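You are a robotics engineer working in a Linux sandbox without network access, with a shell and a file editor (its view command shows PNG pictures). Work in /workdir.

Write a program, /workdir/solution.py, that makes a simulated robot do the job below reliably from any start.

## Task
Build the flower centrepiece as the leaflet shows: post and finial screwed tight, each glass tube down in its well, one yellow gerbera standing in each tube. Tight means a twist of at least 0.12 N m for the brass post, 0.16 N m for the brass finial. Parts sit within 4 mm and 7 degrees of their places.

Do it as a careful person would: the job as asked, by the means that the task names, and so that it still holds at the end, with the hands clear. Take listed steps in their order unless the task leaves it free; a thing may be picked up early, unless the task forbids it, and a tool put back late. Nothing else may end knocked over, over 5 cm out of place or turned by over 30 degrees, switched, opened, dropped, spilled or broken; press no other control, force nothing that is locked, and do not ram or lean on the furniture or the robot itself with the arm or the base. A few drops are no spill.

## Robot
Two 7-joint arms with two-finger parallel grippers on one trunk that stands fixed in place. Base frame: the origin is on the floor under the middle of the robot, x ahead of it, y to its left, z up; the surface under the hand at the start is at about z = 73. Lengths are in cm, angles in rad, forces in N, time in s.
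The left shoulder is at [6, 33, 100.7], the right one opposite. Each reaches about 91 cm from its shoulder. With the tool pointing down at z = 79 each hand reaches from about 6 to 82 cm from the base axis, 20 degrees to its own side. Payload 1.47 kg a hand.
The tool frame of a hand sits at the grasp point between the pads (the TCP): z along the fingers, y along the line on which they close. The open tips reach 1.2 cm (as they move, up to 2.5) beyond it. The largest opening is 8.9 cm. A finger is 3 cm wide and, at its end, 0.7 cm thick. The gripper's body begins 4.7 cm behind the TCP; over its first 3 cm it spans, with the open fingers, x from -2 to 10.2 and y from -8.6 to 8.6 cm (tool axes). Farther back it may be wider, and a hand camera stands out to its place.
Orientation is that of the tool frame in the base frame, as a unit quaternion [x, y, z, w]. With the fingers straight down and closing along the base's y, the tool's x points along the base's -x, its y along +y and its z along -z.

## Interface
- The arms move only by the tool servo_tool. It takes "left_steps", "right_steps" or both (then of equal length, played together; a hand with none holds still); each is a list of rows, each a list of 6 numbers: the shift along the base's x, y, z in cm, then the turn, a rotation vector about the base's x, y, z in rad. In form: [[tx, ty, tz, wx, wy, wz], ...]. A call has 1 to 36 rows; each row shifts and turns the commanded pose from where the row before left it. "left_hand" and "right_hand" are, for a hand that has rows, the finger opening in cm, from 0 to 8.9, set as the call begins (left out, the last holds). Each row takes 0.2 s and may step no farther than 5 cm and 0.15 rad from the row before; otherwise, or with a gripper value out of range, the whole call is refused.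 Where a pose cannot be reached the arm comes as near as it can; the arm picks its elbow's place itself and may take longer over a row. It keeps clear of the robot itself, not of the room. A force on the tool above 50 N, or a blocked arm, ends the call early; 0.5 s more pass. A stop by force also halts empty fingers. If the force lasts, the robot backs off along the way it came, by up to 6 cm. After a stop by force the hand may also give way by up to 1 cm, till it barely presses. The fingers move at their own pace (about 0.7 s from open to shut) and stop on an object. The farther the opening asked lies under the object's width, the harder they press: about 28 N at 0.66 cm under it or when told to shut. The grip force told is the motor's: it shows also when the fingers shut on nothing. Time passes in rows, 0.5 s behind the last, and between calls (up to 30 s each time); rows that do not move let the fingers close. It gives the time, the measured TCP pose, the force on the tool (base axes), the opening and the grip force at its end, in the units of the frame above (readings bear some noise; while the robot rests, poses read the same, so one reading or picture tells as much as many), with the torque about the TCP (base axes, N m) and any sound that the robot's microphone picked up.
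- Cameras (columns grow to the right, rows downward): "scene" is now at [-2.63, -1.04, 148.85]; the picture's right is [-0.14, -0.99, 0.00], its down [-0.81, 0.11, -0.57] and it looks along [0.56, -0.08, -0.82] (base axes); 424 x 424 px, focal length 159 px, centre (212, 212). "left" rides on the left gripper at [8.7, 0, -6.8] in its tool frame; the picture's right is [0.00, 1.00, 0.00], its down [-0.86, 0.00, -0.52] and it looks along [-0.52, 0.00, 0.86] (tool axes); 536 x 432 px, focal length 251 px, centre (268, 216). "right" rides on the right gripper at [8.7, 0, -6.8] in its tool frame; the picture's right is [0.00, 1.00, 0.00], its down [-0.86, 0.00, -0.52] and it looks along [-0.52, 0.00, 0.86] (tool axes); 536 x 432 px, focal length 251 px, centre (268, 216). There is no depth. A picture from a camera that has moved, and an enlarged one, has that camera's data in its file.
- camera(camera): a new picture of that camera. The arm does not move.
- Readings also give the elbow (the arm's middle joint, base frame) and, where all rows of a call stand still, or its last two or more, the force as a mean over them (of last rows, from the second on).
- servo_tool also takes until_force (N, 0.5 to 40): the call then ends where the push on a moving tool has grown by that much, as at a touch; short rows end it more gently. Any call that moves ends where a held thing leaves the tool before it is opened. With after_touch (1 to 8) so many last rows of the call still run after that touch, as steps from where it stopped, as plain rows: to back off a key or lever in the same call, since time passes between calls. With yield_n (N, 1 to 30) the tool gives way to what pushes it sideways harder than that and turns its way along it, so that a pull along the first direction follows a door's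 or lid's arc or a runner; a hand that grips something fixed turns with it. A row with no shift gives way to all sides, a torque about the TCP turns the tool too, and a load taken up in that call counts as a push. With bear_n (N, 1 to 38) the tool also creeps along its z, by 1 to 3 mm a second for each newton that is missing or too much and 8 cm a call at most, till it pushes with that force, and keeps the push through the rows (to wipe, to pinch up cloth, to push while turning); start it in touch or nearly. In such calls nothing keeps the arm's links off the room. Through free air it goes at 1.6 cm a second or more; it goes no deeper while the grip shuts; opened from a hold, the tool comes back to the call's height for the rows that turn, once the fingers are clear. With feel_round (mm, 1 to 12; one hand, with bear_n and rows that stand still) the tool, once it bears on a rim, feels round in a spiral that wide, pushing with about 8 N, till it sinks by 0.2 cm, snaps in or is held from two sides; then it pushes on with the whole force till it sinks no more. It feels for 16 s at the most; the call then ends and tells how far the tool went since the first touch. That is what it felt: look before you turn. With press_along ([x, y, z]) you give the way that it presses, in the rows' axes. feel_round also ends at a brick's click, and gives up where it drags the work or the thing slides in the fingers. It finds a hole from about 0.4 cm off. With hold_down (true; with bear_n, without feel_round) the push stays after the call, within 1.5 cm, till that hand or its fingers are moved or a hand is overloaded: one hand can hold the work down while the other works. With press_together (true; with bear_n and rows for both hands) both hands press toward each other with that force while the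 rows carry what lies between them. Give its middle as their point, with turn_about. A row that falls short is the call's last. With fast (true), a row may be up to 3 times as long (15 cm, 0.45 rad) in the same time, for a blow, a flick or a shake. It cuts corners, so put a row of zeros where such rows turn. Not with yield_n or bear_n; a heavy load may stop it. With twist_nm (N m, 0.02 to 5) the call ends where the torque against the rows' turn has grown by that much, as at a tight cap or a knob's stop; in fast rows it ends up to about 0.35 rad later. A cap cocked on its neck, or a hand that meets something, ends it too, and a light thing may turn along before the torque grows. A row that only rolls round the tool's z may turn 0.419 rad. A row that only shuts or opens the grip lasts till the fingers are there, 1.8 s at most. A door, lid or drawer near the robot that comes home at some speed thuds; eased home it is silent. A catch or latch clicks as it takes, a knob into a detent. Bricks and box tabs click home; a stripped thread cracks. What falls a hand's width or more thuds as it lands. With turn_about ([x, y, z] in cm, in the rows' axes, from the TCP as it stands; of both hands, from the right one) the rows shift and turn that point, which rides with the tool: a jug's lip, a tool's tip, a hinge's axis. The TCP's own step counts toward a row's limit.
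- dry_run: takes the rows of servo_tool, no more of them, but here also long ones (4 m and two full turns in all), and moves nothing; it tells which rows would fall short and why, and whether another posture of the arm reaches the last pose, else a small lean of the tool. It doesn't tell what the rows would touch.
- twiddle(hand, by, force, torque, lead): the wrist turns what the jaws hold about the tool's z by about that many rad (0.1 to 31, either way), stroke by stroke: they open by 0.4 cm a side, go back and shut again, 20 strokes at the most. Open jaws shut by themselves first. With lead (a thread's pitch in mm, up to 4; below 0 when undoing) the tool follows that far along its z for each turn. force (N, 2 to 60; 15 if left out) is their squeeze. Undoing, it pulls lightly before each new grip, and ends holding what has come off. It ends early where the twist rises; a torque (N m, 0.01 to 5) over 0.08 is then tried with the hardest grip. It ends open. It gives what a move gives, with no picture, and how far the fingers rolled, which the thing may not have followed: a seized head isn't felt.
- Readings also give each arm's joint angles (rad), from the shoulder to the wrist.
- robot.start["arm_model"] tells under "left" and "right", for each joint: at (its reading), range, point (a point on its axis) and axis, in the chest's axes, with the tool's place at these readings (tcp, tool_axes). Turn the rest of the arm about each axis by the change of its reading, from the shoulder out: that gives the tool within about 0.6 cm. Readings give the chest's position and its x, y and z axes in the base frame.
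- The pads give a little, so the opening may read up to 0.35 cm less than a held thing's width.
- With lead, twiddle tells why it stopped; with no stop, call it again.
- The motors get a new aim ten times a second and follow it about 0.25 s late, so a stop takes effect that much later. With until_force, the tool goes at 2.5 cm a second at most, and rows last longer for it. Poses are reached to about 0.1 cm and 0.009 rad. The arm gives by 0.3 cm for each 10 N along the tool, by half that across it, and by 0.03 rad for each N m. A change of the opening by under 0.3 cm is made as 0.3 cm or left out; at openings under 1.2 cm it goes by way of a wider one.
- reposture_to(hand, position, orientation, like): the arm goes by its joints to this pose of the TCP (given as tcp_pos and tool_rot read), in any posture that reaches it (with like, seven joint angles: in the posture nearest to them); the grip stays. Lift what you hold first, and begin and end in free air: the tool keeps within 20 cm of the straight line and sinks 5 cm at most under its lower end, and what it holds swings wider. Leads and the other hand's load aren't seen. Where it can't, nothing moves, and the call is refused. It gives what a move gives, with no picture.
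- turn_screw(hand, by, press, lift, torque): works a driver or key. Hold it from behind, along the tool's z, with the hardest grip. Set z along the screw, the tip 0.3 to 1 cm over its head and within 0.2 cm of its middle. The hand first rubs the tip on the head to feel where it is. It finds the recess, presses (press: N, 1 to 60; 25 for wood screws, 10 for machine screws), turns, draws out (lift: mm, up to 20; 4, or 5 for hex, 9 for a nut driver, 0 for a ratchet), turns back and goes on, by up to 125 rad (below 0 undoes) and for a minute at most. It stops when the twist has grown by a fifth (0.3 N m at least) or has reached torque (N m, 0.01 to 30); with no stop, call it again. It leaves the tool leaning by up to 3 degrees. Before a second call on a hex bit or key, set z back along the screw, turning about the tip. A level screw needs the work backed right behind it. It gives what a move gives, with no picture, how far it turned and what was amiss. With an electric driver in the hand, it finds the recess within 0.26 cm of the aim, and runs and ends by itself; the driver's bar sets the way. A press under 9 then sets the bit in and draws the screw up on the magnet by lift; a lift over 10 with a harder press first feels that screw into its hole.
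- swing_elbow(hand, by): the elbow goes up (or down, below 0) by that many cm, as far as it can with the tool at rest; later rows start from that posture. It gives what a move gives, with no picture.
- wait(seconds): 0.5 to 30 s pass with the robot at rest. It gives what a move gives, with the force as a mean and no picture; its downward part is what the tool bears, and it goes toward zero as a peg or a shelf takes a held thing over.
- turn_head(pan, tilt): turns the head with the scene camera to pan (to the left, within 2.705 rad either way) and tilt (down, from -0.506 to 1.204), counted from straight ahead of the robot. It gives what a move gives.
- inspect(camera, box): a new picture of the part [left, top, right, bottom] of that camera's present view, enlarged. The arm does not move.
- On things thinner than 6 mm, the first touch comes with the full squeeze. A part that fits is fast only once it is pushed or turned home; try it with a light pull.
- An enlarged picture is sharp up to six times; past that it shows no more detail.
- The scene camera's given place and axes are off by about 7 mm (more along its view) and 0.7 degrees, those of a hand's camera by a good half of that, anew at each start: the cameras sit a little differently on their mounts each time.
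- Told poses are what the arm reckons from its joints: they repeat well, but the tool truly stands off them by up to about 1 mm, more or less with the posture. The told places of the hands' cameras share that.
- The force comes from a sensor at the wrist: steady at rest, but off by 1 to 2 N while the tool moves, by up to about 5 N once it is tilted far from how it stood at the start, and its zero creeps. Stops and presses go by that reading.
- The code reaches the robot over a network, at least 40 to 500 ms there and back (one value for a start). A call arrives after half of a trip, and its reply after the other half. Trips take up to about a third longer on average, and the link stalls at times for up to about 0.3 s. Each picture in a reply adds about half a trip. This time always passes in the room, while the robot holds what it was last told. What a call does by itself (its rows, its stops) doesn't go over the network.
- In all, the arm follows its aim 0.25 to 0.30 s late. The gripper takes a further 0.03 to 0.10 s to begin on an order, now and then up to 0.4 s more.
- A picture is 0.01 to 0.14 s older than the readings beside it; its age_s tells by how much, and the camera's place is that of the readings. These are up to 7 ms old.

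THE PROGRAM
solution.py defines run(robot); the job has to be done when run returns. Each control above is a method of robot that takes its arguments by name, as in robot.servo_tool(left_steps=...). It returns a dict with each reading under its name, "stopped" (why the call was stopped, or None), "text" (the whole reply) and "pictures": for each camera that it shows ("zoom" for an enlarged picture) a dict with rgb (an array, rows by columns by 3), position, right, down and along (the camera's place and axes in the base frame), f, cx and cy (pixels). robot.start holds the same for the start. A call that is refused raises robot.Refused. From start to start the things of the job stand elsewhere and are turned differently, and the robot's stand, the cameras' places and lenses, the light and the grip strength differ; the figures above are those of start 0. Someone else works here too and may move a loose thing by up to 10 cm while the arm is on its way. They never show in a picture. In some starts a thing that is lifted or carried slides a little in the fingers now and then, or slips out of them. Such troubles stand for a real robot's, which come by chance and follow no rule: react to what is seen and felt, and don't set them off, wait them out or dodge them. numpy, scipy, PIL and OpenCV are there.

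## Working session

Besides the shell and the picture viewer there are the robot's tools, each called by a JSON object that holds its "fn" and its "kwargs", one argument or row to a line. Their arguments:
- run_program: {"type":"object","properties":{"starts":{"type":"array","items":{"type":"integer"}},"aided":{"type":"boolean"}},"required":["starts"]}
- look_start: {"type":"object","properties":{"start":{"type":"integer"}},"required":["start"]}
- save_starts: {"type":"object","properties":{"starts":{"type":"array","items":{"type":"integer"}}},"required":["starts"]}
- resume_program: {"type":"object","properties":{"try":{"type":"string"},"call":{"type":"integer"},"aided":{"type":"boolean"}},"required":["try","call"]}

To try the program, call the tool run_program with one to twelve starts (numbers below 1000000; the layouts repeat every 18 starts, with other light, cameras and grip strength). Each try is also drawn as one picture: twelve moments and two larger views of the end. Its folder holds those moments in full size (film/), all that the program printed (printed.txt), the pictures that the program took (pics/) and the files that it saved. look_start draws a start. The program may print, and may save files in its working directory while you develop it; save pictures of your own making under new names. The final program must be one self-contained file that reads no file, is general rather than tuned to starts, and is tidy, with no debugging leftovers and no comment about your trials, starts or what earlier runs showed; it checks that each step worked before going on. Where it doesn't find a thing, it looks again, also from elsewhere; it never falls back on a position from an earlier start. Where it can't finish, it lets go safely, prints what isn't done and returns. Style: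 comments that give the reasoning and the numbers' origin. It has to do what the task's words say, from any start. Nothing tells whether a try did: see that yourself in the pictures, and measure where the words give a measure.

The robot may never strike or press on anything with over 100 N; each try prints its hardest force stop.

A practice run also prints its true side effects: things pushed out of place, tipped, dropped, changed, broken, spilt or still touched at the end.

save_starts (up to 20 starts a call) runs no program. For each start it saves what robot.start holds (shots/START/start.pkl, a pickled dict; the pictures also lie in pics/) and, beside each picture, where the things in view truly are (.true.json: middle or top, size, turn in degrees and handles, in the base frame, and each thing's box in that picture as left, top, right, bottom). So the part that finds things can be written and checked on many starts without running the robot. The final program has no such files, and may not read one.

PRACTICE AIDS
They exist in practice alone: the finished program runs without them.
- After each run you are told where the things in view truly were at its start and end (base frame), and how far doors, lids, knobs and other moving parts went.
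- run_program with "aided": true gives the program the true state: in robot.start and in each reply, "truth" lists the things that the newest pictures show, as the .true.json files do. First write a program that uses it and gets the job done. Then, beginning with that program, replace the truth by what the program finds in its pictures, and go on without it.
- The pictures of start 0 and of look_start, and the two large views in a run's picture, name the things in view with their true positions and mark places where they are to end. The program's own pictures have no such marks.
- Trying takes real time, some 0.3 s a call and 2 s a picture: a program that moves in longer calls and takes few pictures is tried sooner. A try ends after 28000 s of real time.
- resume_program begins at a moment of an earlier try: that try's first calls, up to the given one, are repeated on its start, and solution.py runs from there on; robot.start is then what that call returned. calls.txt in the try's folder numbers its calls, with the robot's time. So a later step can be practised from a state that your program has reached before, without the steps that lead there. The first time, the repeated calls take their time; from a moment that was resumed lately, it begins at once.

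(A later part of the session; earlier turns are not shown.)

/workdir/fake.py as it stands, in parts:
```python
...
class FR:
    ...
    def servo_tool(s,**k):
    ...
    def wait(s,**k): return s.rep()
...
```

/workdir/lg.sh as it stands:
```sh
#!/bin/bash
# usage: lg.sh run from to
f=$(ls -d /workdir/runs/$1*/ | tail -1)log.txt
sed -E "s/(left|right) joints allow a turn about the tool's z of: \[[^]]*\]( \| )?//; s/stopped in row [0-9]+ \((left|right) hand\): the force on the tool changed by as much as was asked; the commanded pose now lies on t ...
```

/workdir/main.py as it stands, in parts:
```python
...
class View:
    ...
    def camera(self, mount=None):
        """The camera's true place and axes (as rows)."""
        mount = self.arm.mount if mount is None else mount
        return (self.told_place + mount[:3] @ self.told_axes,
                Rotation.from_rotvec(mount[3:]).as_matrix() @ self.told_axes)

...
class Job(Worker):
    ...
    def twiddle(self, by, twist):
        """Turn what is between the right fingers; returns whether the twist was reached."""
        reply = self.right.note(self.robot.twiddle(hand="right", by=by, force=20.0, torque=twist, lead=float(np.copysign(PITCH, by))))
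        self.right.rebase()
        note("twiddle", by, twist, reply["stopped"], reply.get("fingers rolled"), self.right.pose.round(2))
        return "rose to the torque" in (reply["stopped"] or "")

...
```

```bash
cd /workdir && ./lg.sh 014_start21 | head -90; ls runs/014_start21*/; ls start0/pics
```

```text
#81 t98 v23 calibrate right 10 [ 0.2   0.07  0.    0.78 -0.    0.13 -0.15  0.25 -0.    0.01  0.01] [0.82 0.95 0.84 0.75 0.9  0.8  0.8  0.95 0.85 0.85] 
#95 t118 v27 calibrate left 6 [ 0.02 -0.01  0.   -0.02 -0.    0.26 -0.06 -0.03 -0.    0.01  0.  ] [0.9  0.94 0.9  0.85 0.86 0.74] 
#98 t129 v28 confirm [ 66.45 -13.67  72.94] True [0.98] 
#101 t133 v29 confirm [ 43.3  -47.98  72.97] True [0.96] 
#104 t138 v30 confirm [ 63.9  -20.44  72.99] True [0.98] 
#107 t141 v31 confirm [ 33.51 -18.89  72.96] True [0.94] 
#110 t143 v32 confirm [ 32.7  -11.69  72.96] True [0.92] 
#110 t143 v32 survey [('flower', ([35.5, 10.5, 75.8]), False_), ('flower', ([41.5, 16.1, 75.9]), False_), ('flower', ([46.4,  9.4, 75.9]), False_), ('flower', ([52.5, 15.1, 75.8]), False_), ('flower', ([57.4,  8.4, 75.9]), False_)
#110 t143 v32 STEP post on the foot 
#114 t148 v33 see post [34.99 -0.86 73.93] [ 0.64 -0.77  0.01]  [0.96 0.88] TRUE [37.7, -3.9, 74.1] yaw -50.0 tilt 90 z [73.0, 75.2]
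#114 t148 v33 grip post [  3.     3.25 180.    55.     0.     4.2 ] 
#119 t155 v34 see post [35.05 -0.81 74.06] [ 0.64 -0.77 -0.  ]  [1.   0.83] TRUE [37.7, -3.9, 74.1] yaw -50.0 tilt 90 z [73.0, 75.2]
#124 t161 v34 gripped 2.18 [-0.07  0.   -0.01] [0.3 0.  1. ] 
#128 t172 v34 set down TOUCH [-0.17  0.03 -0.  ] [ 1.2 -0.4  0.5] est [ 45.92 -37.17  77.06] TRUE [46.0, -37.2, 77.1] yaw -1.0 tilt 0 z [73.0, 81.1]
#134 t178 v35 see post [ 45.87 -37.18  72.97] [-0. -0.  1.]  [1.   0.29] TRUE [46.0, -37.2, 77.0] yaw -1.0 tilt 0 z [73.0, 81.1]
#134 t178 v35 grip post [3.   2.45 0.   0.   0.   4.2 ] 
#139 t185 v36 see post [ 45.86 -37.18  72.89] [-0. -0.  1.]  [0.92 0.88] TRUE [46.0, -37.2, 77.0] yaw -1.0 tilt 0 z [73.0, 81.1]
#146 t194 v36 gripped 2.18 [-0.02  0.06 -0.08] [0.3 0.2 0.7] 
#150 t199 v37 foot [ 50.2  -12.33  73.  ] 0.8 None [0.94 0.85 0.44 0.81 0.85 0.69] TRUE [50.3, -12.3, 74.5] yaw 1.0 tilt 0 z [73.0, 76.1]
#156 t208 v37 seat True [-0.03 -0.03 -0.1 ] [ 0.4 -0.1  0.2] est [ 50.18 -12.36  79.15] TRUE [50.3, -12.4, 79.3] yaw -1.0 tilt 0 z [75.2, 83.3]
#158 t210 v37 STEP post tight 
#162 t213 v38 foot [ 50.22 -12.35  73.  ] 0.8 None [1.   0.81 0.46 0.9  0.85 0.73] TRUE [50.3, -12.4, 74.5] yaw 1.0 tilt 0 z [73.0, 76.1]
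   #169 twiddle: fingers rolled: 18.675 | strokes: 7
#169 t283 v38 twiddle 31.0 0.24 None 18.675 [  50.27  -12.41   80.4  -170.83    0.55   -0.27] 
   #170 twiddle: fingers rolled: 6.336 | strokes: 5 | stopped: the twist at the wrist rose to the torque asked for
#170 t325 v38 twiddle 31.0 0.24 the twist at the wrist rose to the torque asked for 6.336 [ 50.33 -12.44  80.4  -15.51  -0.79  -0.11] 
   #171 twiddle: fingers rolled: 0.0 | strokes: 2 | stopped: the twist at the wrist rose to the torque asked for
#171 t336 v38 twiddle 1.5 0.34 the twist at the wrist rose to the torque asked for 0.0 [ 50.35 -12.45  80.4  -17.14  -0.81  -0.01] 
#173 t338 v38 STEP holder on the post 
#178 t343 v39 see holder [ 58.64 -41.8   73.05] [0. 0. 1.] 38.780454163307894 [0.94 0.9  0.94 0.9  0.9 ] TRUE [58.5, -41.3, 73.8] yaw 111.0 tilt 0 z [73.0, 74.6]
#178 t343 v39 grip holder [1.05 2.45 0.   0.   0.   5.  ] 
#183 t348 v40 see holder [ 58.67 -41.8   72.99] [0. 0. 1.] 38.77669470833991 [0.9  0.9  0.92 0.88 0.94] TRUE [58.5, -41.3, 73.8] yaw 111.0 tilt 0 z [73.0, 74.6]
#187 t353 v40 gripped 2.89 [ 0.05  0.02 -0.  ] [ 0.6 -0.1  1.1] 
#191 t358 v41 foot [ 50.21 -12.43  73.  ] 0.7 None [0.79 0.77 0.54 0.44 0.5  0.46] TRUE [50.3, -12.4, 74.5] yaw 1.0 tilt 0 z [73.0, 76.1]
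#197 t367 v41 seat True [ 0.02 -0.03  0.02] [0.6 0.3 0.7] est [ 50.21 -12.47  80.32] TRUE [49.8, -12.1, 81.1] yaw 144.0 tilt 0 z [80.3, 81.9]
#199 t369 v41 STEP rings over the wells 
#202 t372 v42 foot [ 50.16 -12.45  73.  ] 0.7 -0.9755362243353005 [0.9  0.5  0.6  0.38 0.44 0.48 0.85 0.85 0.85 0.83 0.85] TRUE [50.3, -12.4, 74.5] yaw 1.0 tilt 0 z [73.0, 76.1]
#205 t375 v43 foot [ 50.23 -12.43  73.  ] 0.7 -0.8805278855418065 [0.92 0.52 0.33 0.5  0.6  0.54 0.94 0.9  0.85 0.8  0.92] TRUE [50.3, -12.4, 74.5] yaw 1.0 tilt 0 z [73.0, 76.1]
#218 t390 v44 foot [ 50.16 -12.44  73.  ] 0.7 0.1888847723937026 [0.85 0.5  0.62 0.38 0.48 0.4  0.81 0.83 0.83 0.83 0.83] TRUE [50.3, -12.4, 74.5] yaw 1.0 tilt 0 z [73.0, 76.1]
#218 t390 v44 STEP finial on the post 
#222 t396 v45 see finial [ 38.5  -35.01  72.98] [-0.  0.  1.]  [1.] TRUE [38.6, -35.0, 74.4] yaw 39.0 tilt 0 z [73.0, 75.8]
#222 t396 v45 grip finial [1.1  2.45 0.   0.   0.   5.  ] 
#227 t403 v46 see finial [ 38.5  -35.02  73.05] [-0.  0.  1.]  [0.81] TRUE [38.6, -35.0, 74.4] yaw 39.0 tilt 0 z [73.0, 75.8]
#234 t411 v46 gripped 2.96 [ 0.06 -0.01  0.03] [0.7 0.3 0.6] 
#238 t416 v47 foot [ 50.23 -12.41  73.  ] 0.6 0.16321910934936115 [0.91 0.52 0.4  0.62 0.6  0.48 0.92 0.88 0.75 0.67 0.9 ] TRUE [50.3, -12.4, 74.5] yaw 1.0 tilt 0 z [73.0, 76.1]
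#241 t420 v47 seat True [-0.04  0.01  0.33] [0.4 0.1 0.1] est [ 50.19 -12.41  84.23] TRUE [50.3, -12.4, 84.2] yaw 39.0 tilt 0 z [82.8, 85.6]
   #242 servo_tool: the right tool went since the first touch: [-0.11, -0.13, 0.01] | stopped in row 3 (right hand): it sank and bears again, or is held from two sides; the commanded pose is now the measured one
#242 t426 v47 feel stopped in row 3 (right hand): it sank and bears again, or is held from two sides; the commanded pose is now the measured one [-0.12 -0.11  0.08] [ 0.4 -0.1  1.5] est [ 50.12 -12.5   83.98] TRUE [50.2, -12.5, 83
#244 t428 v47 STEP finial tight 
#247 t430 v48 foot [ 50.18 -12.45  73.  ] 0.6 0.13975011644424343 [0.81 0.5  0.46 0.62 0.62 0.65 0.92 0.9  0.7  0.62 0.9 ] TRUE [50.2, -12.5, 74.5] yaw 1.0 tilt 0 z [73.0, 76.1]
   #252 twiddle: fingers rolled: 18.151 | strokes: 7
#252 t499 v48 twiddle 31.0 0.24 None 18.151 [  50.22  -12.45   85.76 -140.85    0.48    0.32] 
   #253 twiddle: fingers rolled: 15.533 | strokes: 6
#253 t559 v48 twiddle 31.0 0.24 None 15.533 [  50.26  -12.49   85.62 -131.07   -0.02   -0.87] 
   #254 twiddle: fingers rolled: 5.585 | strokes: 4 | stopped: the twist at the wrist rose to the torque asked for
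#254 t595 v48 twiddle 31.0 0.24 the twist at the wrist rose to the torque asked for 5.585 [ 50.23 -12.48  85.53 -40.75  -1.21   0.29] 
#259 t601 v49 foot [ 50.17 -12.51  73.  ] 0.7 -4.140885854845878 [0.85 0.58 0.56 0.35 0.48 0.52 0.9  0.88 0.9  0.88 0.88] TRUE [50.2, -12.5, 74.5] yaw 1.0 tilt 0 z [73.0, 76.1]
#262 t605 v50 foot [ 50.18 -12.44  73.  ] 0.6 -3.9138432399860794 [0.79 0.48 0.29 0.62 0.75 0.54 0.92 0.9  0.75 0.86 0.92] TRUE [50.2, -12.5, 74.5] yaw 1.0 tilt 0 z [73.0, 76.1]
   #268 twiddle: fingers rolled: -2.496 | strokes: 2
#268 t624 v50 twiddle -2.5 0.6 None -2.496 [ 50.23 -12.48  85.5  143.17   0.    -0.  ] 
#273 t631 v51 foot [ 50.16 -12.51  73.  ] 0.7 -5.064224140041231 [0.85 0.58 0.56 0.4  0.56 0.58 0.88 0.75 0.67 0.79 0.88] TRUE [50.2, -12.5, 74.5] yaw 1.0 tilt 0 z [73.0, 76.1]
#276 t635 v52 foot [ 50.15 -12.47  73.  ] 0.7 -4.804224326095337 [0.83 0.46 0.25 0.48 0.52 0.58 0.81 0.94 0.79 0.85 0.92] TRUE [50.2, -12.5, 74.5] yaw 1.0 tilt 0 z [73.0, 76.1]
#289 t650 v53 foot [ 50.18 -12.49  73.  ] 0.6 0.3068918522851609 [0.88 0.54 0.58 0.4  0.48 0.56 0.81 0.88 0.75 0.79 0.83] TRUE [50.2, -12.5, 74.5] yaw 1.0 tilt 0 z [73.0, 76.1]
#292 t653 v54 foot [ 50.14 -12.44  73.  ] 0.7 0.3137957001542054 [0.85 0.5  0.35 0.69 0.5  0.56 0.79 0.88 0.81 0.8  0.9 ] TRUE [50.2, -12.5, 74.5] yaw 1.0 tilt 0 z [73.0, 76.1]
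   #297 twiddle: fingers rolled: 2.653 | strokes: 4 | stopped: the twist at the wrist rose to the torque asked for
#297 t685 v54 twiddle 31.0 0.24 the twist at the wrist rose to the torque asked for 2.653 [ 50.23 -12.47  85.87  73.01   0.23   0.12] 
#302 t690 v55 foot [ 50.17 -12.49  73.  ] 0.2 -4.033931788891392 [0.88 0.52 0.62 0.4  0.54 0.6  0.85 0.9  0.92 0.85 0.85] TRUE [50.2, -12.5, 74.5] yaw 0.0 tilt 0 z [73.0, 76.1]
#305 t694 v56 foot [ 50.21 -12.45  73.  ] 0.1 -3.7825193540502013 [0.79 0.52 0.31 0.52 0.77 0.6  0.88 0.94 0.8  0.85 0.92] TRUE [50.2, -12.5, 74.5] yaw 0.0 tilt 0 z [73.0, 76.1]
   #311 twiddle: fingers rolled: -2.496 | strokes: 2
#311 t712 v56 twiddle -2.5 0.6 None -2.496 [ 50.23 -12.47  85.56 143.17   0.    -0.  ] 
#316 t719 v57 foot [ 50.17 -12.48  73.  ] 0.3 -5.09773340495658 [0.88 0.54 0.58 0.38 0.58 0.52 0.9  0.73 0.62 0.75 0.88] TRUE [50.2, -12.5, 74.5] yaw 0.0 tilt 0 z [73.0, 76.1]
#319 t722 v58 foot [ 50.13 -12.44  73.  ] 0.3 -4.785819361317922 [0.81 0.42 0.27 0.52 0.62 0.67 0.75 0.94 0.8  0.89 0.92] TRUE [50.2, -12.5, 74.5] yaw 0.0 tilt 0 z [73.0, 76.1]
#329 t734 v59 foot [ 50.17 -12.47  73.  ] 0.2 0.1503428540731404 [0.9  0.54 0.6  0.38 0.5  0.5  0.79 0.88 0.71 0.79 0.79] TRUE [50.2, -12.5, 74.5] yaw 0.0 tilt 0 z [73.0, 76.1]
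#332 t737 v60 foot [ 50.17 -12.44  73.  ] 0.2 0.1779849919843845 [0.81 0.5  0.38 0.56 0.6  0.52 0.75 0.92 0.85 0.8  0.9 ] TRUE [50.2, -12.5, 74.5] yaw 0.0 tilt 0 z [73.0, 76.1]
   #339 twiddle: fingers rolled: 2.321 | strokes: 3 | stopped: the twist at the wrist rose to the torque asked for
#339 t763 v60 twiddle 31.0 0.24 the twist at the wrist rose to the torque asked for 2.321 [  50.24  -12.42   85.84 -105.69   -0.23   -0.11] 
#344 t770 v61 foot [ 50.14 -12.45  73.  ] 0.2 -3.970701995294191 [0.85 0.54 0.56 0.31 0.58 0.58 0.9  0.9  0.9  0.88 0.88] TRUE [50.2, -12.5, 74.5] yaw 0.0 tilt 0 z [73.0, 76.1]
#347 t774 v62 foot [ 50.18 -12.43  73.  ] 0.2 -3.7953259116411964 [0.79 0.48 0.29 0.58 0.79 0.67 0.9  0.92 0.81 0.85 0.92] TRUE [50.2, -12.5, 74.5] yaw 0.0 tilt 0 z [73.0, 76.1]
   #354 twiddle: fingers rolled: -2.496 | strokes: 2
#354 t793 v62 twiddle -2.5 0.6 None -2.496 [ 50.28 -12.49  85.5  143.17  -0.11  -0.04] 
#359 t802 v63 foot [ 50.14 -12.46  73.  ] 0.3 -5.185264617479746 [0.88 0.62 0.6  0.35 0.5  0.56 0.9  0.73 0.67 0.81 0.85] TRUE [50.2, -12.5, 74.5] yaw 0.0 tilt 0 z [73.0, 76.1]
#362 t805 v64 foot [ 50.14 -12.45  73.  ] 0.3 -4.923429492459083 [0.79 0.42 0.29 0.52 0.56 0.6  0.81 0.94 0.75 0.89 0.92] TRUE [50.2, -12.5, 74.5] yaw 0.0 tilt 0 z [73.0, 76.1]
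#374 t820 v65 foot [ 50.15 -12.47  73.  ] 0.2 -0.034198145264102475 [0.85 0.48 0.6  0.4  0.38 0.54 0.88 0.88 0.73 0.81 0.77] TRUE [50.2, -12.5, 74.5] yaw 0.0 tilt 0 z [73.0, 76.1]
#374 t820 v65 PRINT finial tight: the holder's rings do not stay over the wells 
#378 t826 v65 PRINT Not done: finial tight, tube 1, tube 2, tube 3, tube 4, tube 5, flower 1, flower 2, flower 3, flower 4, flower 5 
calls.txt
film
film.png
log.txt
pics
printed.txt
snaps.pkl
solution.py
views.pkl
000_left.json
000_left.png
000_right.json
000_right.png
000_scene.json
000_scene.png
```

View /workdir/start0/pics/000_scene.png

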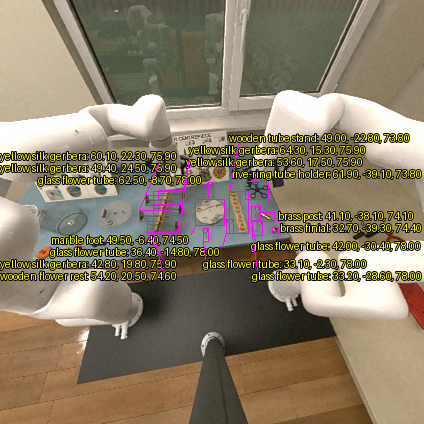

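```bash
cd /workdir && ls runs/014_start21*/pics | sed -n '70,110p'; cat runs/014_start21*/printed.txt | tail -30
```

```text
131_zoom.png
136_zoom.json
136_zoom.png
142_zoom.json
142_zoom.png
159_zoom.json
159_zoom.png
165_zoom.json
165_zoom.png
177_zoom.json
177_zoom.png
190_zoom.json
190_zoom.png
210_zoom.json
210_zoom.png
215_zoom.json
215_zoom.png
223_zoom.json
223_zoom.png
235_zoom.json
235_zoom.png
238_zoom.json
238_zoom.png
252_zoom.json
252_zoom.png
256_zoom.json
256_zoom.png
262_zoom.json
262_zoom.png
273_zoom.json
273_zoom.png
283_zoom.json
283_zoom.png
298_zoom.json
298_zoom.png
301_zoom.json
301_zoom.png
313_zoom.json
313_zoom.png
316_zoom.json
316_zoom.png
finial tight: the holder's rings do not stay over the wells
Not done: finial tight, tube 1, tube 2, tube 3, tube 4, tube 5, flower 1, flower 2, flower 3, flower 4, flower 5
calls 378 pictures 65 time 826 cpu 23
```

```bash
cd /workdir && cat > solution.py <<'E'
def run(robot):
    t=robot.camera(camera='scene').get('truth')
    for x in t:
        if any(k in x['name'] for k in('post','finial','holder','foot')): print(x)
E
```

```text
(no output)
```

{"fn": "resume_program", "kwargs": {
  "try": "014_start21",
  "call": 173,
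  "aided": true
}}

```text
start 21: the program ran to its end; ended at 338 s after 1 calls; force stops 0; side effects: none; picture: runs/015_start21/film.png
truly, at the start (base frame, cm): marble foot middle [50.3, -12.3, 74.5], turned 1.0 degrees; five-ring tube holder middle [58.5, -41.3, 73.8], turned 111.0 degrees; glass flower tube middle [33.6, -18.9, 78.0], turned 64.0 degrees; glass flower tube middle [64.0, -20.4, 78.0], turned 2.0 degrees; glass flower tube middle [32.8, -11.6, 78.0], turned 35.0 degrees; glass flower tube middle [43.4, -48.0, 78.0], turned 150.0 degrees; glass flower tube middle [66.5, -13.7, 78.0], turned 97.0 degrees; yellow silk gerbera middle [35.6, 10.6, 75.9], turned -80.0 degrees; yellow silk gerbera middle [41.6, 16.0, 75.9], turned 100.0 degrees; yellow silk gerbera middle [46.5, 9.6, 75.9], turned -80.0 degrees; yellow silk gerbera middle [52.5, 15.0, 75.9], turned 100.0 degrees; yellow silk gerbera middle [57.5, 8.6, 75.9], turned -80.0 degrees; brass post middle [37.7, -3.9, 74.1], turned -50.0 degrees; brass finial middle [38.6, -35.0, 74.4], turned 39.0 degrees; wooden flower rest middle [46.8, 12.5, 74.6], turned -95.0 degrees; wooden tube stand middle [49.0, -27.8, 73.8], turned -90.0 degrees
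truly, at the end (base frame, cm): marble foot middle [50.3, -12.4, 74.5], turned 1.0 degrees; five-ring tube holder middle [58.5, -41.3, 73.8], turned 111.0 degrees; glass flower tube middle [33.6, -18.9, 78.0], turned 64.0 degrees; glass flower tube middle [64.0, -20.4, 78.0], turned 2.0 degrees; glass flower tube middle [32.8, -11.6, 78.0], turned 35.0 degrees; glass flower tube middle [43.4, -48.0, 78.0], turned 150.0 degrees; glass flower tube middle [66.5, -13.7, 78.0], turned 97.0 degrees; yellow silk gerbera middle [35.6, 10.6, 75.9], turned -80.0 degrees; yellow silk gerbera middle [41.6, 16.0, 75.9], turned 100.0 degrees; yellow silk gerbera middle [46.5, 9.6, 75.9], turned -80.0 degrees; yellow silk gerbera middle [52.5, 15.0, 75.9], turned 100.0 degrees; yellow silk gerbera middle [57.5, 8.6, 75.9], turned -80.0 degrees; brass post middle [50.3, -12.4, 78.9], turned 4.0 degrees; brass finial middle [38.6, -35.0, 74.4], turned 39.0 degrees; wooden tube stand middle [49.0, -27.8, 73.8], turned -90.0 degrees; wooden flower rest middle [46.8, 12.5, 74.6], turned -95.0 degrees
{'name': 'marble foot', 'centre': [50.3, -12.4, 74.5], 'size': [17.0, 17.0, 3.1], 'yaw': 1.0, 'tilt': 0, 'foot_top_z': [73.0, 76.1]}
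{'name': 'five-ring tube holder', 'centre': [58.5, -41.3, 73.8], 'size': [14.5, 15.0, 1.6], 'yaw': 111.0, 'tilt': 0, 'foot_top_z': [73.0, 74.6]}
{'name': 'brass post', 'centre': [50.3, -12.4, 78.9], 'size': [2.2, 2.2, 8.1], 'yaw': 4.0, 'tilt': 0, 'foot_top_z': [74.8, 82.9]}
{'name': 'brass finial', 'centre': [38.6, -35.0, 74.4], 'size': [3.0, 3.0, 2.8], 'yaw': 39.0, 'tilt': 0, 'foot_top_z': [73.0, 75.8]}
```

{"fn": "resume_program", "kwargs": {
  "try": "014_start21",
  "call": 259,
  "aided": true
}}

```text
start 21: the program ran to its end; ended at 601 s after 1 calls; force stops 0; side effects: none; picture: runs/016_start21/film.png
truly, at the start (base frame, cm): marble foot middle [50.3, -12.3, 74.5], turned 1.0 degrees; five-ring tube holder middle [58.5, -41.3, 73.8], turned 111.0 degrees; glass flower tube middle [33.6, -18.9, 78.0], turned 64.0 degrees; glass flower tube middle [64.0, -20.4, 78.0], turned 2.0 degrees; glass flower tube middle [32.8, -11.6, 78.0], turned 35.0 degrees; glass flower tube middle [43.4, -48.0, 78.0], turned 150.0 degrees; glass flower tube middle [66.5, -13.7, 78.0], turned 97.0 degrees; yellow silk gerbera middle [35.6, 10.6, 75.9], turned -80.0 degrees; yellow silk gerbera middle [41.6, 16.0, 75.9], turned 100.0 degrees; yellow silk gerbera middle [46.5, 9.6, 75.9], turned -80.0 degrees; yellow silk gerbera middle [52.5, 15.0, 75.9], turned 100.0 degrees; yellow silk gerbera middle [57.5, 8.6, 75.9], turned -80.0 degrees; brass post middle [37.7, -3.9, 74.1], turned -50.0 degrees; brass finial middle [38.6, -35.0, 74.4], turned 39.0 degrees; wooden flower rest middle [46.8, 12.5, 74.6], turned -95.0 degrees; wooden tube stand middle [49.0, -27.8, 73.8], turned -90.0 degrees
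truly, at the end (base frame, cm): marble foot middle [50.2, -12.5, 74.5], turned 1.0 degrees; five-ring tube holder middle [49.8, -12.1, 81.1], turned 141.0 degrees; glass flower tube middle [33.6, -18.9, 78.0], turned 64.0 degrees; glass flower tube middle [64.0, -20.4, 78.0], turned 2.0 degrees; glass flower tube middle [32.8, -11.6, 78.0], turned 35.0 degrees; glass flower tube middle [43.4, -48.0, 78.0], turned 150.0 degrees; glass flower tube middle [66.5, -13.7, 78.0], turned 97.0 degrees; yellow silk gerbera middle [35.6, 10.6, 75.9], turned -80.0 degrees; yellow silk gerbera middle [41.6, 16.0, 75.9], turned 100.0 degrees; yellow silk gerbera middle [46.5, 9.6, 75.9], turned -80.0 degrees; yellow silk gerbera middle [52.5, 15.0, 75.9], turned 100.0 degrees; yellow silk gerbera middle [57.5, 8.6, 75.9], turned -80.0 degrees; brass finial middle [50.2, -12.5, 83.3], turned -54.0 degrees; wooden tube stand middle [49.0, -27.8, 73.8], turned -90.0 degrees; crank knob middle [37.5, 37.0, 74.7], turned -90.0 degrees; wooden flower rest middle [46.8, 12.5, 74.6], turned -95.0 degrees
{'name': 'marble foot', 'centre': [50.2, -12.5, 74.5], 'size': [17.0, 17.0, 3.1], 'yaw': 1.0, 'tilt': 0, 'foot_top_z': [73.0, 76.1]}
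{'name': 'five-ring tube holder', 'centre': [49.8, -12.1, 81.1], 'size': [14.5, 15.0, 1.6], 'yaw': 141.0, 'tilt': 0, 'foot_top_z': [80.3, 81.9]}
{'name': 'brass post', 'centre': [50.2, -12.5, 78.9], 'size': [2.2, 2.2, 8.1], 'yaw': -1.0, 'tilt': 0, 'foot_top_z': [74.8, 82.9]}
{'name': 'brass finial', 'centre': [50.2, -12.5, 83.3], 'size': [3.0, 3.0, 2.8], 'yaw': -54.0, 'tilt': 0, 'foot_top_z': [81.9, 84.7]}
```

```bash
cd /workdir && cat > solution.py <<'E'
import numpy as np
from scipy.spatial.transform import Rotation as R
def run(robot):
    def tr():
        t=robot.camera(camera='scene').get('truth')
        return [(x['name'][-6:],x['yaw']) for x in t if any(k in x['name'] for k in('post','finial','holder','foot'))]
    def yaw(r): 
        x=R.from_quat(r['right_tool_rot']).as_matrix()[:,0]; return round(np.degrees(np.arctan2(x[1],x[0])),2)
    for i in range(3):
        r=robot.twiddle(hand='right',by=31.0,force=8.0,torque=0.06,lead=1.0)
        print(r['stopped'],r.get('fingers rolled'),r['time'],r['right_finger_gap'],yaw(r),tr())
        print([l for l in r['text'].split('\n') if 'allow' in l])
        if r['stopped']: break
    r=robot.wait(seconds=0.5); print('open',r['right_torque'],r['right_force'])
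    r=robot.servo_tool(right_steps=[[0]*6],right_hand=0.0)
    r=robot.wait(seconds=0.5); print('shut',r['right_torque'],r['right_force'],r['right_finger_force'],yaw(r),tr())
    for i in range(30):
        r=robot.servo_tool(right_steps=[[0,0,0,0,0,-np.radians(2)],[0]*6,[0]*6])
        print(i,r['right_torque'],r['right_force'],yaw(r),tr() if i%2 else '',r.get('sound'))
        if abs(r['right_torque'][2])>0.5: break
E
```

```text
(no output)
```

{"fn": "resume_program", "kwargs": {
  "try": "014_start21",
  "call": 169,
  "aided": true
}}

```text
start 21: the program ran to its end; ended at 356 s after 51 calls; force stops 0; side effects: posy post is still touched; picture: runs/017_start21/film.png
truly, at the start (base frame, cm): marble foot middle [50.3, -12.3, 74.5], turned 1.0 degrees; five-ring tube holder middle [58.5, -41.3, 73.8], turned 111.0 degrees; glass flower tube middle [33.6, -18.9, 78.0], turned 64.0 degrees; glass flower tube middle [64.0, -20.4, 78.0], turned 2.0 degrees; glass flower tube middle [32.8, -11.6, 78.0], turned 35.0 degrees; glass flower tube middle [43.4, -48.0, 78.0], turned 150.0 degrees; glass flower tube middle [66.5, -13.7, 78.0], turned 97.0 degrees; yellow silk gerbera middle [35.6, 10.6, 75.9], turned -80.0 degrees; yellow silk gerbera middle [41.6, 16.0, 75.9], turned 100.0 degrees; yellow silk gerbera middle [46.5, 9.6, 75.9], turned -80.0 degrees; yellow silk gerbera middle [52.5, 15.0, 75.9], turned 100.0 degrees; yellow silk gerbera middle [57.5, 8.6, 75.9], turned -80.0 degrees; brass post middle [37.7, -3.9, 74.1], turned -50.0 degrees; brass finial middle [38.6, -35.0, 74.4], turned 39.0 degrees; wooden flower rest middle [46.8, 12.5, 74.6], turned -95.0 degrees; wooden tube stand middle [49.0, -27.8, 73.8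], turned -90.0 degrees
truly, at the end (base frame, cm): marble foot middle [50.3, -12.4, 74.5], turned 1.0 degrees; five-ring tube holder middle [58.5, -41.3, 73.8], turned 111.0 degrees; glass flower tube middle [33.6, -18.9, 78.0], turned 64.0 degrees; glass flower tube middle [64.0, -20.4, 78.0], turned 2.0 degrees; glass flower tube middle [32.8, -11.6, 78.0], turned 35.0 degrees; glass flower tube middle [66.5, -13.7, 78.0], turned 97.0 degrees; yellow silk gerbera middle [35.6, 10.6, 75.9], turned -80.0 degrees; yellow silk gerbera middle [41.6, 16.0, 75.9], turned 100.0 degrees; yellow silk gerbera middle [46.5, 9.6, 75.9], turned -80.0 degrees; yellow silk gerbera middle [52.5, 15.0, 75.9], turned 100.0 degrees; yellow silk gerbera middle [57.5, 8.6, 75.9], turned -80.0 degrees; brass post middle [50.3, -12.4, 78.9], turned -1.0 degrees; brass finial middle [38.6, -35.0, 74.4], turned 39.0 degrees; wooden tube stand middle [49.0, -27.8, 73.8], turned -90.0 degrees; wooden flower rest middle [46.8, 12.5, 74.6], turned -95.0 degrees; centrepiece leaflet middle [81.6, -8.6, 86.3], turned -85.0 degrees
] [0.5, -0.6, 0.5] -110.93  None
3 [0.02, 0.02, 0.18] [0.5, -0.2, 0.6] -113.0 [('e foot', 1.0), ('holder', 111.0), ('s post', 8.0), ('finial', 39.0)] None
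4 [0.01, 0.0, 0.19] [0.2, -0.1, 0.7] -114.75  None
5 [-0.04, -0.2, 0.19] [-0.5, -0.3, 0.5] -116.66 [('e foot', 1.0), ('holder', 111.0), ('s post', 5.0), ('finial', 39.0)] None
6 [-0.01, -0.23, 0.21] [-0.7, -0.4, 0.7] -118.56  None
7 [0.02, -0.02, 0.19] [-0.2, -0.1, 0.5] -120.82 [('e foot', 1.0), ('holder', 111.0), ('s post', 1.0), ('finial', 39.0)] None
8 [0.01, -0.15, 0.25] [-0.2, -0.5, 0.1] -122.87  None
9 [0.01, -0.18, 0.29] [0.1, -0.3, 0.2] -124.82 [('e foot', 1.0), ('holder', 111.0), ('s post', -1.0), ('finial', 39.0)] None
10 [0.0, -0.24, 0.3] [-0.5, -0.3, 0.5] -126.51  None
11 [0.06, -0.19, 0.29] [0.4, 1.9, 0.6] -128.92 [('e foot', 1.0), ('holder', 111.0), ('s post', -1.0), ('finial', 39.0)] None
12 [-0.03, -0.16, 0.27] [-1.1, 0.2, 0.9] -130.97  None
13 [-0.06, -0.13, 0.26] [-0.9, -0.4, 0.4] -132.87 [('e foot', 1.0), ('holder', 111.0), ('s post', -1.0), ('finial', 39.0)] None
14 [-0.04, 0.0, 0.25] [-1.0, -0.9, 1.0] -134.97  None
15 [-0.04, 0.05, 0.23] [-2.6, -1.9, 1.5] -136.93 [('e foot', 1.0), ('holder', 111.0), ('s post', -1.0), ('finial', 39.0)] None
16 [-0.1, -0.06, 0.21] [-3.8, -2.0, 2.3] -139.03  None
17 [-0.06, 0.05, 0.22] [-3.4, -1.7, 1.8] -140.74 [('e foot', 1.0), ('holder', 111.0), ('s post', -1.0), ('finial', 39.0)] None
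18 [-0.19, -0.01, 0.16] [-3.3, -1.1, 2.2] -143.17  None
19 [-0.07, 0.01, 0.21] [-2.7, -1.6, 1.7] -144.83 [('e foot', 1.0), ('holder', 111.0), ('s post', -1.0), ('finial', 39.0)] None
20 [-0.11, -0.1, 0.26] [-2.6, -0.5, 1.0] -146.75  None
21 [0.01, -0.08, 0.3] [0.2, -0.2, 0.7] -148.31 [('e foot', 1.0), ('holder', 111.0), ('s post', -1.0), ('finial', 39.0)] None
22 [-0.07, -0.13, 0.31] [-0.3, 0.0, 0.9] -150.57  None
23 [-0.07, -0.09, 0.28] [-0.7, -0.2, 1.1] -152.7 [('e foot', 1.0), ('holder', 111.0), ('s post', -1.0), ('finial', 39.0)] None
24 [0.0, 0.02, 0.27] [-0.9, -0.6, 0.6] -154.46  None
25 [-0.07, 0.06, 0.26] [-2.2, -0.4, 1.7] -156.68 [('e foot', 1.0), ('holder', 111.0), ('s post', -1.0), ('finial', 39.0)] None
26 [-0.05, 0.01, 0.24] [-2.4, -0.6, 1.6] -159.02  None
27 [-0.17, 0.01, 0.18] [-2.8, -0.6, 2.2] -160.66 [('e foot', 1.0), ('holder', 111.0), ('s post', -1.0), ('finial', 39.0)] None
28 [-0.2, 0.0, 0.17] [-3.1, 0.4, 1.8] -162.75  None
29 [-0.03, 0.05, 0.17] [-2.5, -0.1, 1.5] -164.82 [('e foot', 1.0), ('holder', 111.0), ('s post', -1.0), ('finial', 39.0)] None
```

{"fn": "resume_program", "kwargs": {
  "try": "014_start21",
  "call": 253,
  "aided": true
}}

```text
start 21: the program ran to its end; ended at 634 s after 51 calls; force stops 0; side effects: posy finial is still touched; picture: runs/018_start21/film.png
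truly, at the start (base frame, cm): marble foot middle [50.3, -12.3, 74.5], turned 1.0 degrees; five-ring tube holder middle [58.5, -41.3, 73.8], turned 111.0 degrees; glass flower tube middle [33.6, -18.9, 78.0], turned 64.0 degrees; glass flower tube middle [64.0, -20.4, 78.0], turned 2.0 degrees; glass flower tube middle [32.8, -11.6, 78.0], turned 35.0 degrees; glass flower tube middle [43.4, -48.0, 78.0], turned 150.0 degrees; glass flower tube middle [66.5, -13.7, 78.0], turned 97.0 degrees; yellow silk gerbera middle [35.6, 10.6, 75.9], turned -80.0 degrees; yellow silk gerbera middle [41.6, 16.0, 75.9], turned 100.0 degrees; yellow silk gerbera middle [46.5, 9.6, 75.9], turned -80.0 degrees; yellow silk gerbera middle [52.5, 15.0, 75.9], turned 100.0 degrees; yellow silk gerbera middle [57.5, 8.6, 75.9], turned -80.0 degrees; brass post middle [37.7, -3.9, 74.1], turned -50.0 degrees; brass finial middle [38.6, -35.0, 74.4], turned 39.0 degrees; wooden flower rest middle [46.8, 12.5, 74.6], turned -95.0 degrees; wooden tube stand middle [49.0, -27.8, 73.8], turned -90.0 degrees
truly, at the end (base frame, cm): marble foot middle [50.2, -12.5, 74.5], turned 0.0 degrees; five-ring tube holder middle [49.8, -12.1, 81.1], turned 140.0 degrees; glass flower tube middle [33.6, -18.9, 78.0], turned 64.0 degrees; glass flower tube middle [32.8, -11.6, 78.0], turned 35.0 degrees; glass flower tube middle [43.4, -48.0, 78.0], turned 150.0 degrees; glass flower tube middle [66.5, -13.7, 78.0], turned 97.0 degrees; yellow silk gerbera middle [35.6, 10.6, 75.9], turned -80.0 degrees; yellow silk gerbera middle [41.6, 16.0, 75.9], turned 100.0 degrees; yellow silk gerbera middle [46.5, 9.6, 75.9], turned -80.0 degrees; yellow silk gerbera middle [52.5, 15.0, 75.9], turned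 100.0 degrees; yellow silk gerbera middle [57.5, 8.6, 75.9], turned -80.0 degrees; brass post middle [50.2, -12.5, 78.9], turned -1.0 degrees; brass finial middle [50.2, -12.5, 83.3], turned -59.0 degrees; wooden tube stand middle [49.0, -27.8, 73.8], turned -90.0 degrees; wooden flower rest middle [46.8, 12.5, 74.6], turned -95.0 degrees; centrepiece leaflet middle [81.6, -8.6, 86.3], turned -85.0 degrees
('finial', -20.0)]
0 [0.01, 0.08, 0.07] [0.7, 0.0, 0.8] -5.84  None
1 [0.0, 0.09, 0.07] [0.6, 0.0, 1.2] -7.68 [('e foot', 1.0), ('holder', 144.0), ('s post', 3.0), ('finial', -24.0)] None
2 [0.02, 0.05, 0.09] [0.5, -0.2, 1.3] -9.75  None
3 [0.0, 0.07, 0.12] [0.7, -0.2, 1.3] -11.93 [('e foot', 1.0), ('holder', 144.0), ('s post', 3.0), ('finial', -28.0)] None
4 [-0.02, 0.07, 0.11] [0.7, -0.1, 1.3] -13.78  None
5 [0.0, 0.07, 0.12] [0.7, -0.2, 1.4] -15.74 [('e foot', 1.0), ('holder', 144.0), ('s post', 3.0), ('finial', -31.0)] None
6 [0.02, 0.06, 0.15] [0.7, -0.4, 1.2] -17.94  None
7 [0.02, 0.09, 0.14] [0.7, -0.2, 1.0] -19.69 [('e foot', 1.0), ('holder', 142.0), ('s post', 1.0), ('finial', -35.0)] None
8 [0.06, 0.09, 0.17] [0.7, -0.4, 0.9] -21.79  None
9 [0.05, 0.11, 0.18] [0.9, -0.4, 0.7] -23.65 [('e foot', 1.0), ('holder', 140.0), ('s post', -1.0), ('finial', -39.0)] None
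10 [-0.01, 0.11, 0.19] [0.9, 0.0, 1.0] -25.54  None
11 [0.02, 0.08, 0.23] [0.7, -0.3, 1.4] -27.65 [('e foot', 1.0), ('holder', 140.0), ('s post', -1.0), ('finial', -43.0)] None
12 [0.05, 0.08, 0.23] [0.8, -0.6, 1.2] -29.43  None
13 [0.0, 0.09, 0.26] [0.9, -0.5, 1.4] -31.43 [('e foot', 1.0), ('holder', 140.0), ('s post', -1.0), ('finial', -46.0)] None
14 [0.04, 0.08, 0.27] [0.9, -0.7, 1.4] -33.46  None
15 [0.04, 0.06, 0.3] [0.5, -0.5, 1.0] -35.53 [('e foot', 1.0), ('holder', 140.0), ('s post', -1.0)] None
16 [0.01, 0.13, 0.33] [1.1, -0.3, 1.1] -37.45  None
17 [0.05, 0.17, 0.35] [1.3, -0.6, 1.3] -39.41 [('e foot', 1.0), ('holder', 140.0), ('s post', -1.0)] None
18 [0.04, 0.13, 0.38] [1.0, -0.1, 1.4] -41.47  None
19 [-0.02, 0.12, 0.41] [0.9, -0.2, 1.1] -43.32 [('e foot', 1.0), ('holder', 140.0), ('s post', -1.0)] None
20 [0.03, 0.1, 0.44] [0.9, -0.7, 1.1] -45.18  None
21 [-0.02, 0.08, 0.43] [0.7, -0.2, 0.8] -47.03 [('e foot', 1.0), ('holder', 140.0), ('s post', -1.0)] None
22 [-0.03, 0.16, 0.36] [0.9, 0.4, 1.2] -49.18  None
23 [-0.02, 0.11, 0.36] [0.2, -0.2, 1.3] -51.54 [('e foot', 0.0), ('holder', 140.0), ('s post', -1.0)] None
24 [0.04, 0.14, 0.32] [0.9, -0.6, 0.8] -53.49  None
25 [0.01, 0.12, 0.31] [0.7, -0.1, 1.4] -55.69 [('e foot', 0.0), ('holder', 140.0), ('s post', -1.0)] None
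26 [0.02, 0.09, 0.3] [0.8, -0.3, 1.4] -57.38  None
27 [0.05, 0.14, 0.26] [1.0, -0.3, 1.1] -59.33 [('e foot', 0.0), ('holder', 140.0), ('s post', -1.0)] None
28 [0.03, 0.14, 0.27] [1.0, -0.4, 1.3] -61.49  None
29 [-0.01, 0.18, 0.23] [0.9, 0.1, 1.3] -63.59 [('e foot', 0.0), ('holder', 140.0), ('s post', -1.0)] None
```

```bash
cd /workdir && head -10 runs/017_start21/printed.txt; head -8 runs/018_start21/printed.txt
```

```text
the twist at the wrist rose to the torque asked for 5.393 316.0 3.4 -105.11 [('e foot', 1.0), ('holder', 111.0), ('s post', 16.0), ('finial', 39.0)]
[]
open [0.0, 0.03, 0.0] [0.3, 0.0, 0.4]
shut [0.03, 0.04, 0.02] [0.3, -0.3, 0.3] 26.5 -105.11 [('e foot', 1.0), ('holder', 111.0), ('s post', 16.0), ('finial', 39.0)]
0 [0.04, 0.06, 0.13] [0.5, -0.2, 0.4] -106.83  None
1 [0.02, -0.01, 0.15] [0.1, -0.2, 0.6] -108.96 [('e foot', 1.0), ('holder', 111.0), ('s post', 12.0), ('finial', 39.0)] None
2 [0.09, 0.05, 0.15] [0.5, -0.6, 0.5] -110.93  None
3 [0.02, 0.02, 0.18] [0.5, -0.2, 0.6] -113.0 [('e foot', 1.0), ('holder', 111.0), ('s post', 8.0), ('finial', 39.0)] None
4 [0.01, 0.0, 0.19] [0.2, -0.1, 0.7] -114.75  None
5 [-0.04, -0.2, 0.19] [-0.5, -0.3, 0.5] -116.66 [('e foot', 1.0), ('holder', 111.0), ('s post', 5.0), ('finial', 39.0)] None
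the twist at the wrist rose to the torque asked for 4.922 593.6 4.4 -4.24 [('e foot', 1.0), ('holder', 144.0), ('s post', 3.0), ('finial', -20.0)]
[]
open [0.04, 0.05, 0.0] [0.4, -0.3, 1.1]
shut [0.04, 0.04, 0.0] [0.4, -0.2, 1.2] 26.9 -4.24 [('e foot', 1.0), ('holder', 144.0), ('s post', 3.0), ('finial', -20.0)]
0 [0.01, 0.08, 0.07] [0.7, 0.0, 0.8] -5.84  None
1 [0.0, 0.09, 0.07] [0.6, 0.0, 1.2] -7.68 [('e foot', 1.0), ('holder', 144.0), ('s post', 3.0), ('finial', -24.0)] None
2 [0.02, 0.05, 0.09] [0.5, -0.2, 1.3] -9.75  None
3 [0.0, 0.07, 0.12] [0.7, -0.2, 1.3] -11.93 [('e foot', 1.0), ('holder', 144.0), ('s post', 3.0), ('finial', -28.0)] None
```

```bash
cd /workdir && ./lg.sh 014_start20 330 999 | cut -c1-200; ls runs/014_start20/pics/*.png | tail -12; cat mont.py
```

```text
#334 t865 v58 seat True [ 0.04 -0.    0.01] [0.6 0.1 0.2] est [ 54.37 -25.66  79.01] TRUE [54.5, -25.6, 79.0] yaw -65.0 tilt 0 z [74.0, 84.0]
#336 t868 v58 STEP tube 4 
#339 t872 v59 see tube [ 51.01 -56.34  72.91] [ 0. -0.  1.]  [0.98] TRUE [51.1, -56.4, 78.0] yaw 137.0 tilt 0 z [73.0, 83.0]
#339 t872 v59 grip tube [7.6  2.45 0.   0.   0.   4.6 ] 
#343 t878 v60 see tube [ 51.01 -56.36  73.07] [ 0. -0.  1.]  [0.83] TRUE [51.1, -56.4, 78.0] yaw 137.0 tilt 0 z [73.0, 83.0]
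#350 t889 v60 gripped 2.52 [-0.01  0.02 -0.02] [ 0.2  0.4 -0.1] 
#354 t896 v61 foot [ 59.3  -22.31  73.  ] 69.1 0.5650459702404449 [0.68 0.44 0.25 0.21 0.38 0.67 0.75 0.33 0.33 0.81 0.9 ] TRUE [59.4, -22.3, 74.5] yaw -2.0 tilt 0 z [73.0, 76.1]
#359 t909 v61 seat True [-0.03 -0.09  0.07] [0.7 0.2 0.4] est [ 60.91 -28.18  79.07] TRUE [60.9, -28.1, 79.0] yaw 107.0 tilt 0 z [74.0, 84.0]
#361 t912 v61 STEP tube 5 
#364 t916 v62 see tube [ 44.52 -54.18  72.91] [0. 0. 1.]  [0.96] TRUE [44.6, -54.2, 78.0] yaw -44.0 tilt 0 z [73.0, 83.0]
#364 t916 v62 grip tube [7.6  2.45 0.   0.   0.   4.6 ] 
#368 t922 v63 see tube [ 44.52 -54.2   73.01] [0. 0. 1.]  [0.83] TRUE [44.6, -54.2, 78.0] yaw -44.0 tilt 0 z [73.0, 83.0]
#373 t931 v63 gripped 2.52 [ 0.   -0.    0.04] [0.8 0.5 0.2] 
#377 t938 v64 foot [ 59.33 -22.34  73.  ] 69.6 -0.021224069334533913 [0.67 0.4  0.35 0.32 0.52 0.42 0.62 0.12 0.12 0.67 0.94] TRUE [59.4, -22.3, 74.5] yaw -2.0 tilt 0 z [73.0, 76.1]
#381 t949 v64 seat True [-0.02  0.03  0.01] [0.6 0.3 0.1] est [ 65.32 -22.57  79.01] TRUE [65.3, -22.5, 79.0] yaw -44.0 tilt 0 z [74.0, 84.0]
#383 t952 v64 STEP flower 1 
#386 t958 v65 foot [ 59.27 -22.21  73.  ] 69.5 0.041603991061508847 [0.71 0.19 0.54 0.42 0.46 0.4  0.65 0.75 0.73 0.69 0.67] TRUE [59.4, -22.3, 74.5] yaw -2.0 tilt 0 z [73.0, 76.1]
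#389 t965 v66 see flower [51.74 10.68 72.59] [ 0.27 -0.96  0.11]  [0.98 0.83] TRUE [55.1, 1.0, 75.9] yaw -60.0 tilt 90 z [73.0, 78.7]
#389 t965 v66 grip flower [12.3  1.6  0.  -0.   0.   2.7] 
#394 t974 v67 see flower [52.97  9.01 75.66] [ 0.25 -0.97  0.  ]  [0.58 0.56] TRUE [55.1, 1.0, 75.9] yaw -60.0 tilt 90 z [73.0, 78.7]
#401 t987 v67 gripped 0.58 [-0.   -0.01 -0.07] [-0.8  0.   0. ] 
#407 t999 v68 stem [ 0.41 -0.32  0.01] [[0.69 0.5 ]] est [ 54.25 -25.53  94.87] TRUE [54.1, -25.5, 94.9] yaw -9.0 tilt 0 z [86.7, 103.1]
#413 t1013 v68 plant TOUCH [ 0.07 -0.02  0.4 ] [ 53.1 -25.3  86.3 -10.   89.8   0. ] [-0.5 -0.3  0.6] est [ 54.35 -25.52  82.95] TRUE [54.5, -25.5, 82.6] yaw -9.0 tilt 1 z [74.4, 90.8]
#416 t1019 v68 STEP flower 2 
#418 t1021 v69 foot [ 59.28 -22.21  73.  ] 69.6 0.0477757238769541 [0.67 0.12 0.58 0.54 0.44 0.42 0.29 0.81 0.73 0.67 0.77] TRUE [59.4, -22.3, 74.5] yaw -2.0 tilt 0 z [73.0, 76.1]
#423 t1029 v70 see flower [42.05  6.56 75.12] [ 0.24 -0.97 -0.06]  [0.85 0.54] TRUE [44.4, -1.7, 75.9] yaw -60.0 tilt 90 z [73.0, 78.7]
#425 t1038 v70 PRINT flower 2: there is no room to take the flower 
#429 t1048 v70 PRINT Not done: flower 2, flower 3, flower 4, flower 5 
runs/014_start20/pics/386_zoom.png
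runs/014_start20/pics/390_zoom.png
runs/014_start20/pics/401_zoom.png
runs/014_start20/pics/412_zoom.png
runs/014_start20/pics/416_zoom.png
runs/014_start20/pics/425_zoom.png
runs/014_start20/pics/434_zoom.png
runs/014_start20/pics/438_zoom.png
runs/014_start20/pics/443_zoom.png
runs/014_start20/pics/456_zoom.png
runs/014_start20/pics/468_zoom.png
runs/014_start20/pics/473_zoom.png
import sys,cv2,numpy as np
def mont(files,out,cols=3,scale=1.0,labels=None):
    ims=[cv2.imread(f) if isinstance(f,str) else f for f in files]
    if scale!=1: ims=[cv2.resize(i,None,fx=scale,fy=scale,interpolation=cv2.INTER_AREA if scale<1 else cv2.INTER_CUBIC) for i in ims]
    h=max(i.shape[0] for i in ims); w=max(i.shape[1] for i in ims)
    rows=(len(ims)+cols-1)//cols
    M=np.zeros((rows*h,cols*w,3),np.uint8)
    for k,i in enumerate(ims):
        i=i.copy()
        lab=labels[k] if labels else (files[k][-28:] if isinstance(files[k],str) else str(k))
        cv2.putText(i,lab,(3,12),0,0.4,(0,0,255),1)
        M[k//cols*h:k//cols*h+i.shape[0],k%cols*w:k%cols*w+i.shape[1]]=i
    cv2.imwrite(out,M)
if __name__=='__main__':
    mont(sys.argv[4:],sys.argv[1],int(sys.argv[2]),float(sys.argv[3]))
```

```bash
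cd /workdir && P=runs/014_start20/pics; python3 mont.py view/a.png 3 1.0 $P/434_zoom.png $P/438_zoom.png $P/443_zoom.png $P/456_zoom.png $P/468_zoom.png $P/425_zoom.png
```

```text
(no output)
```

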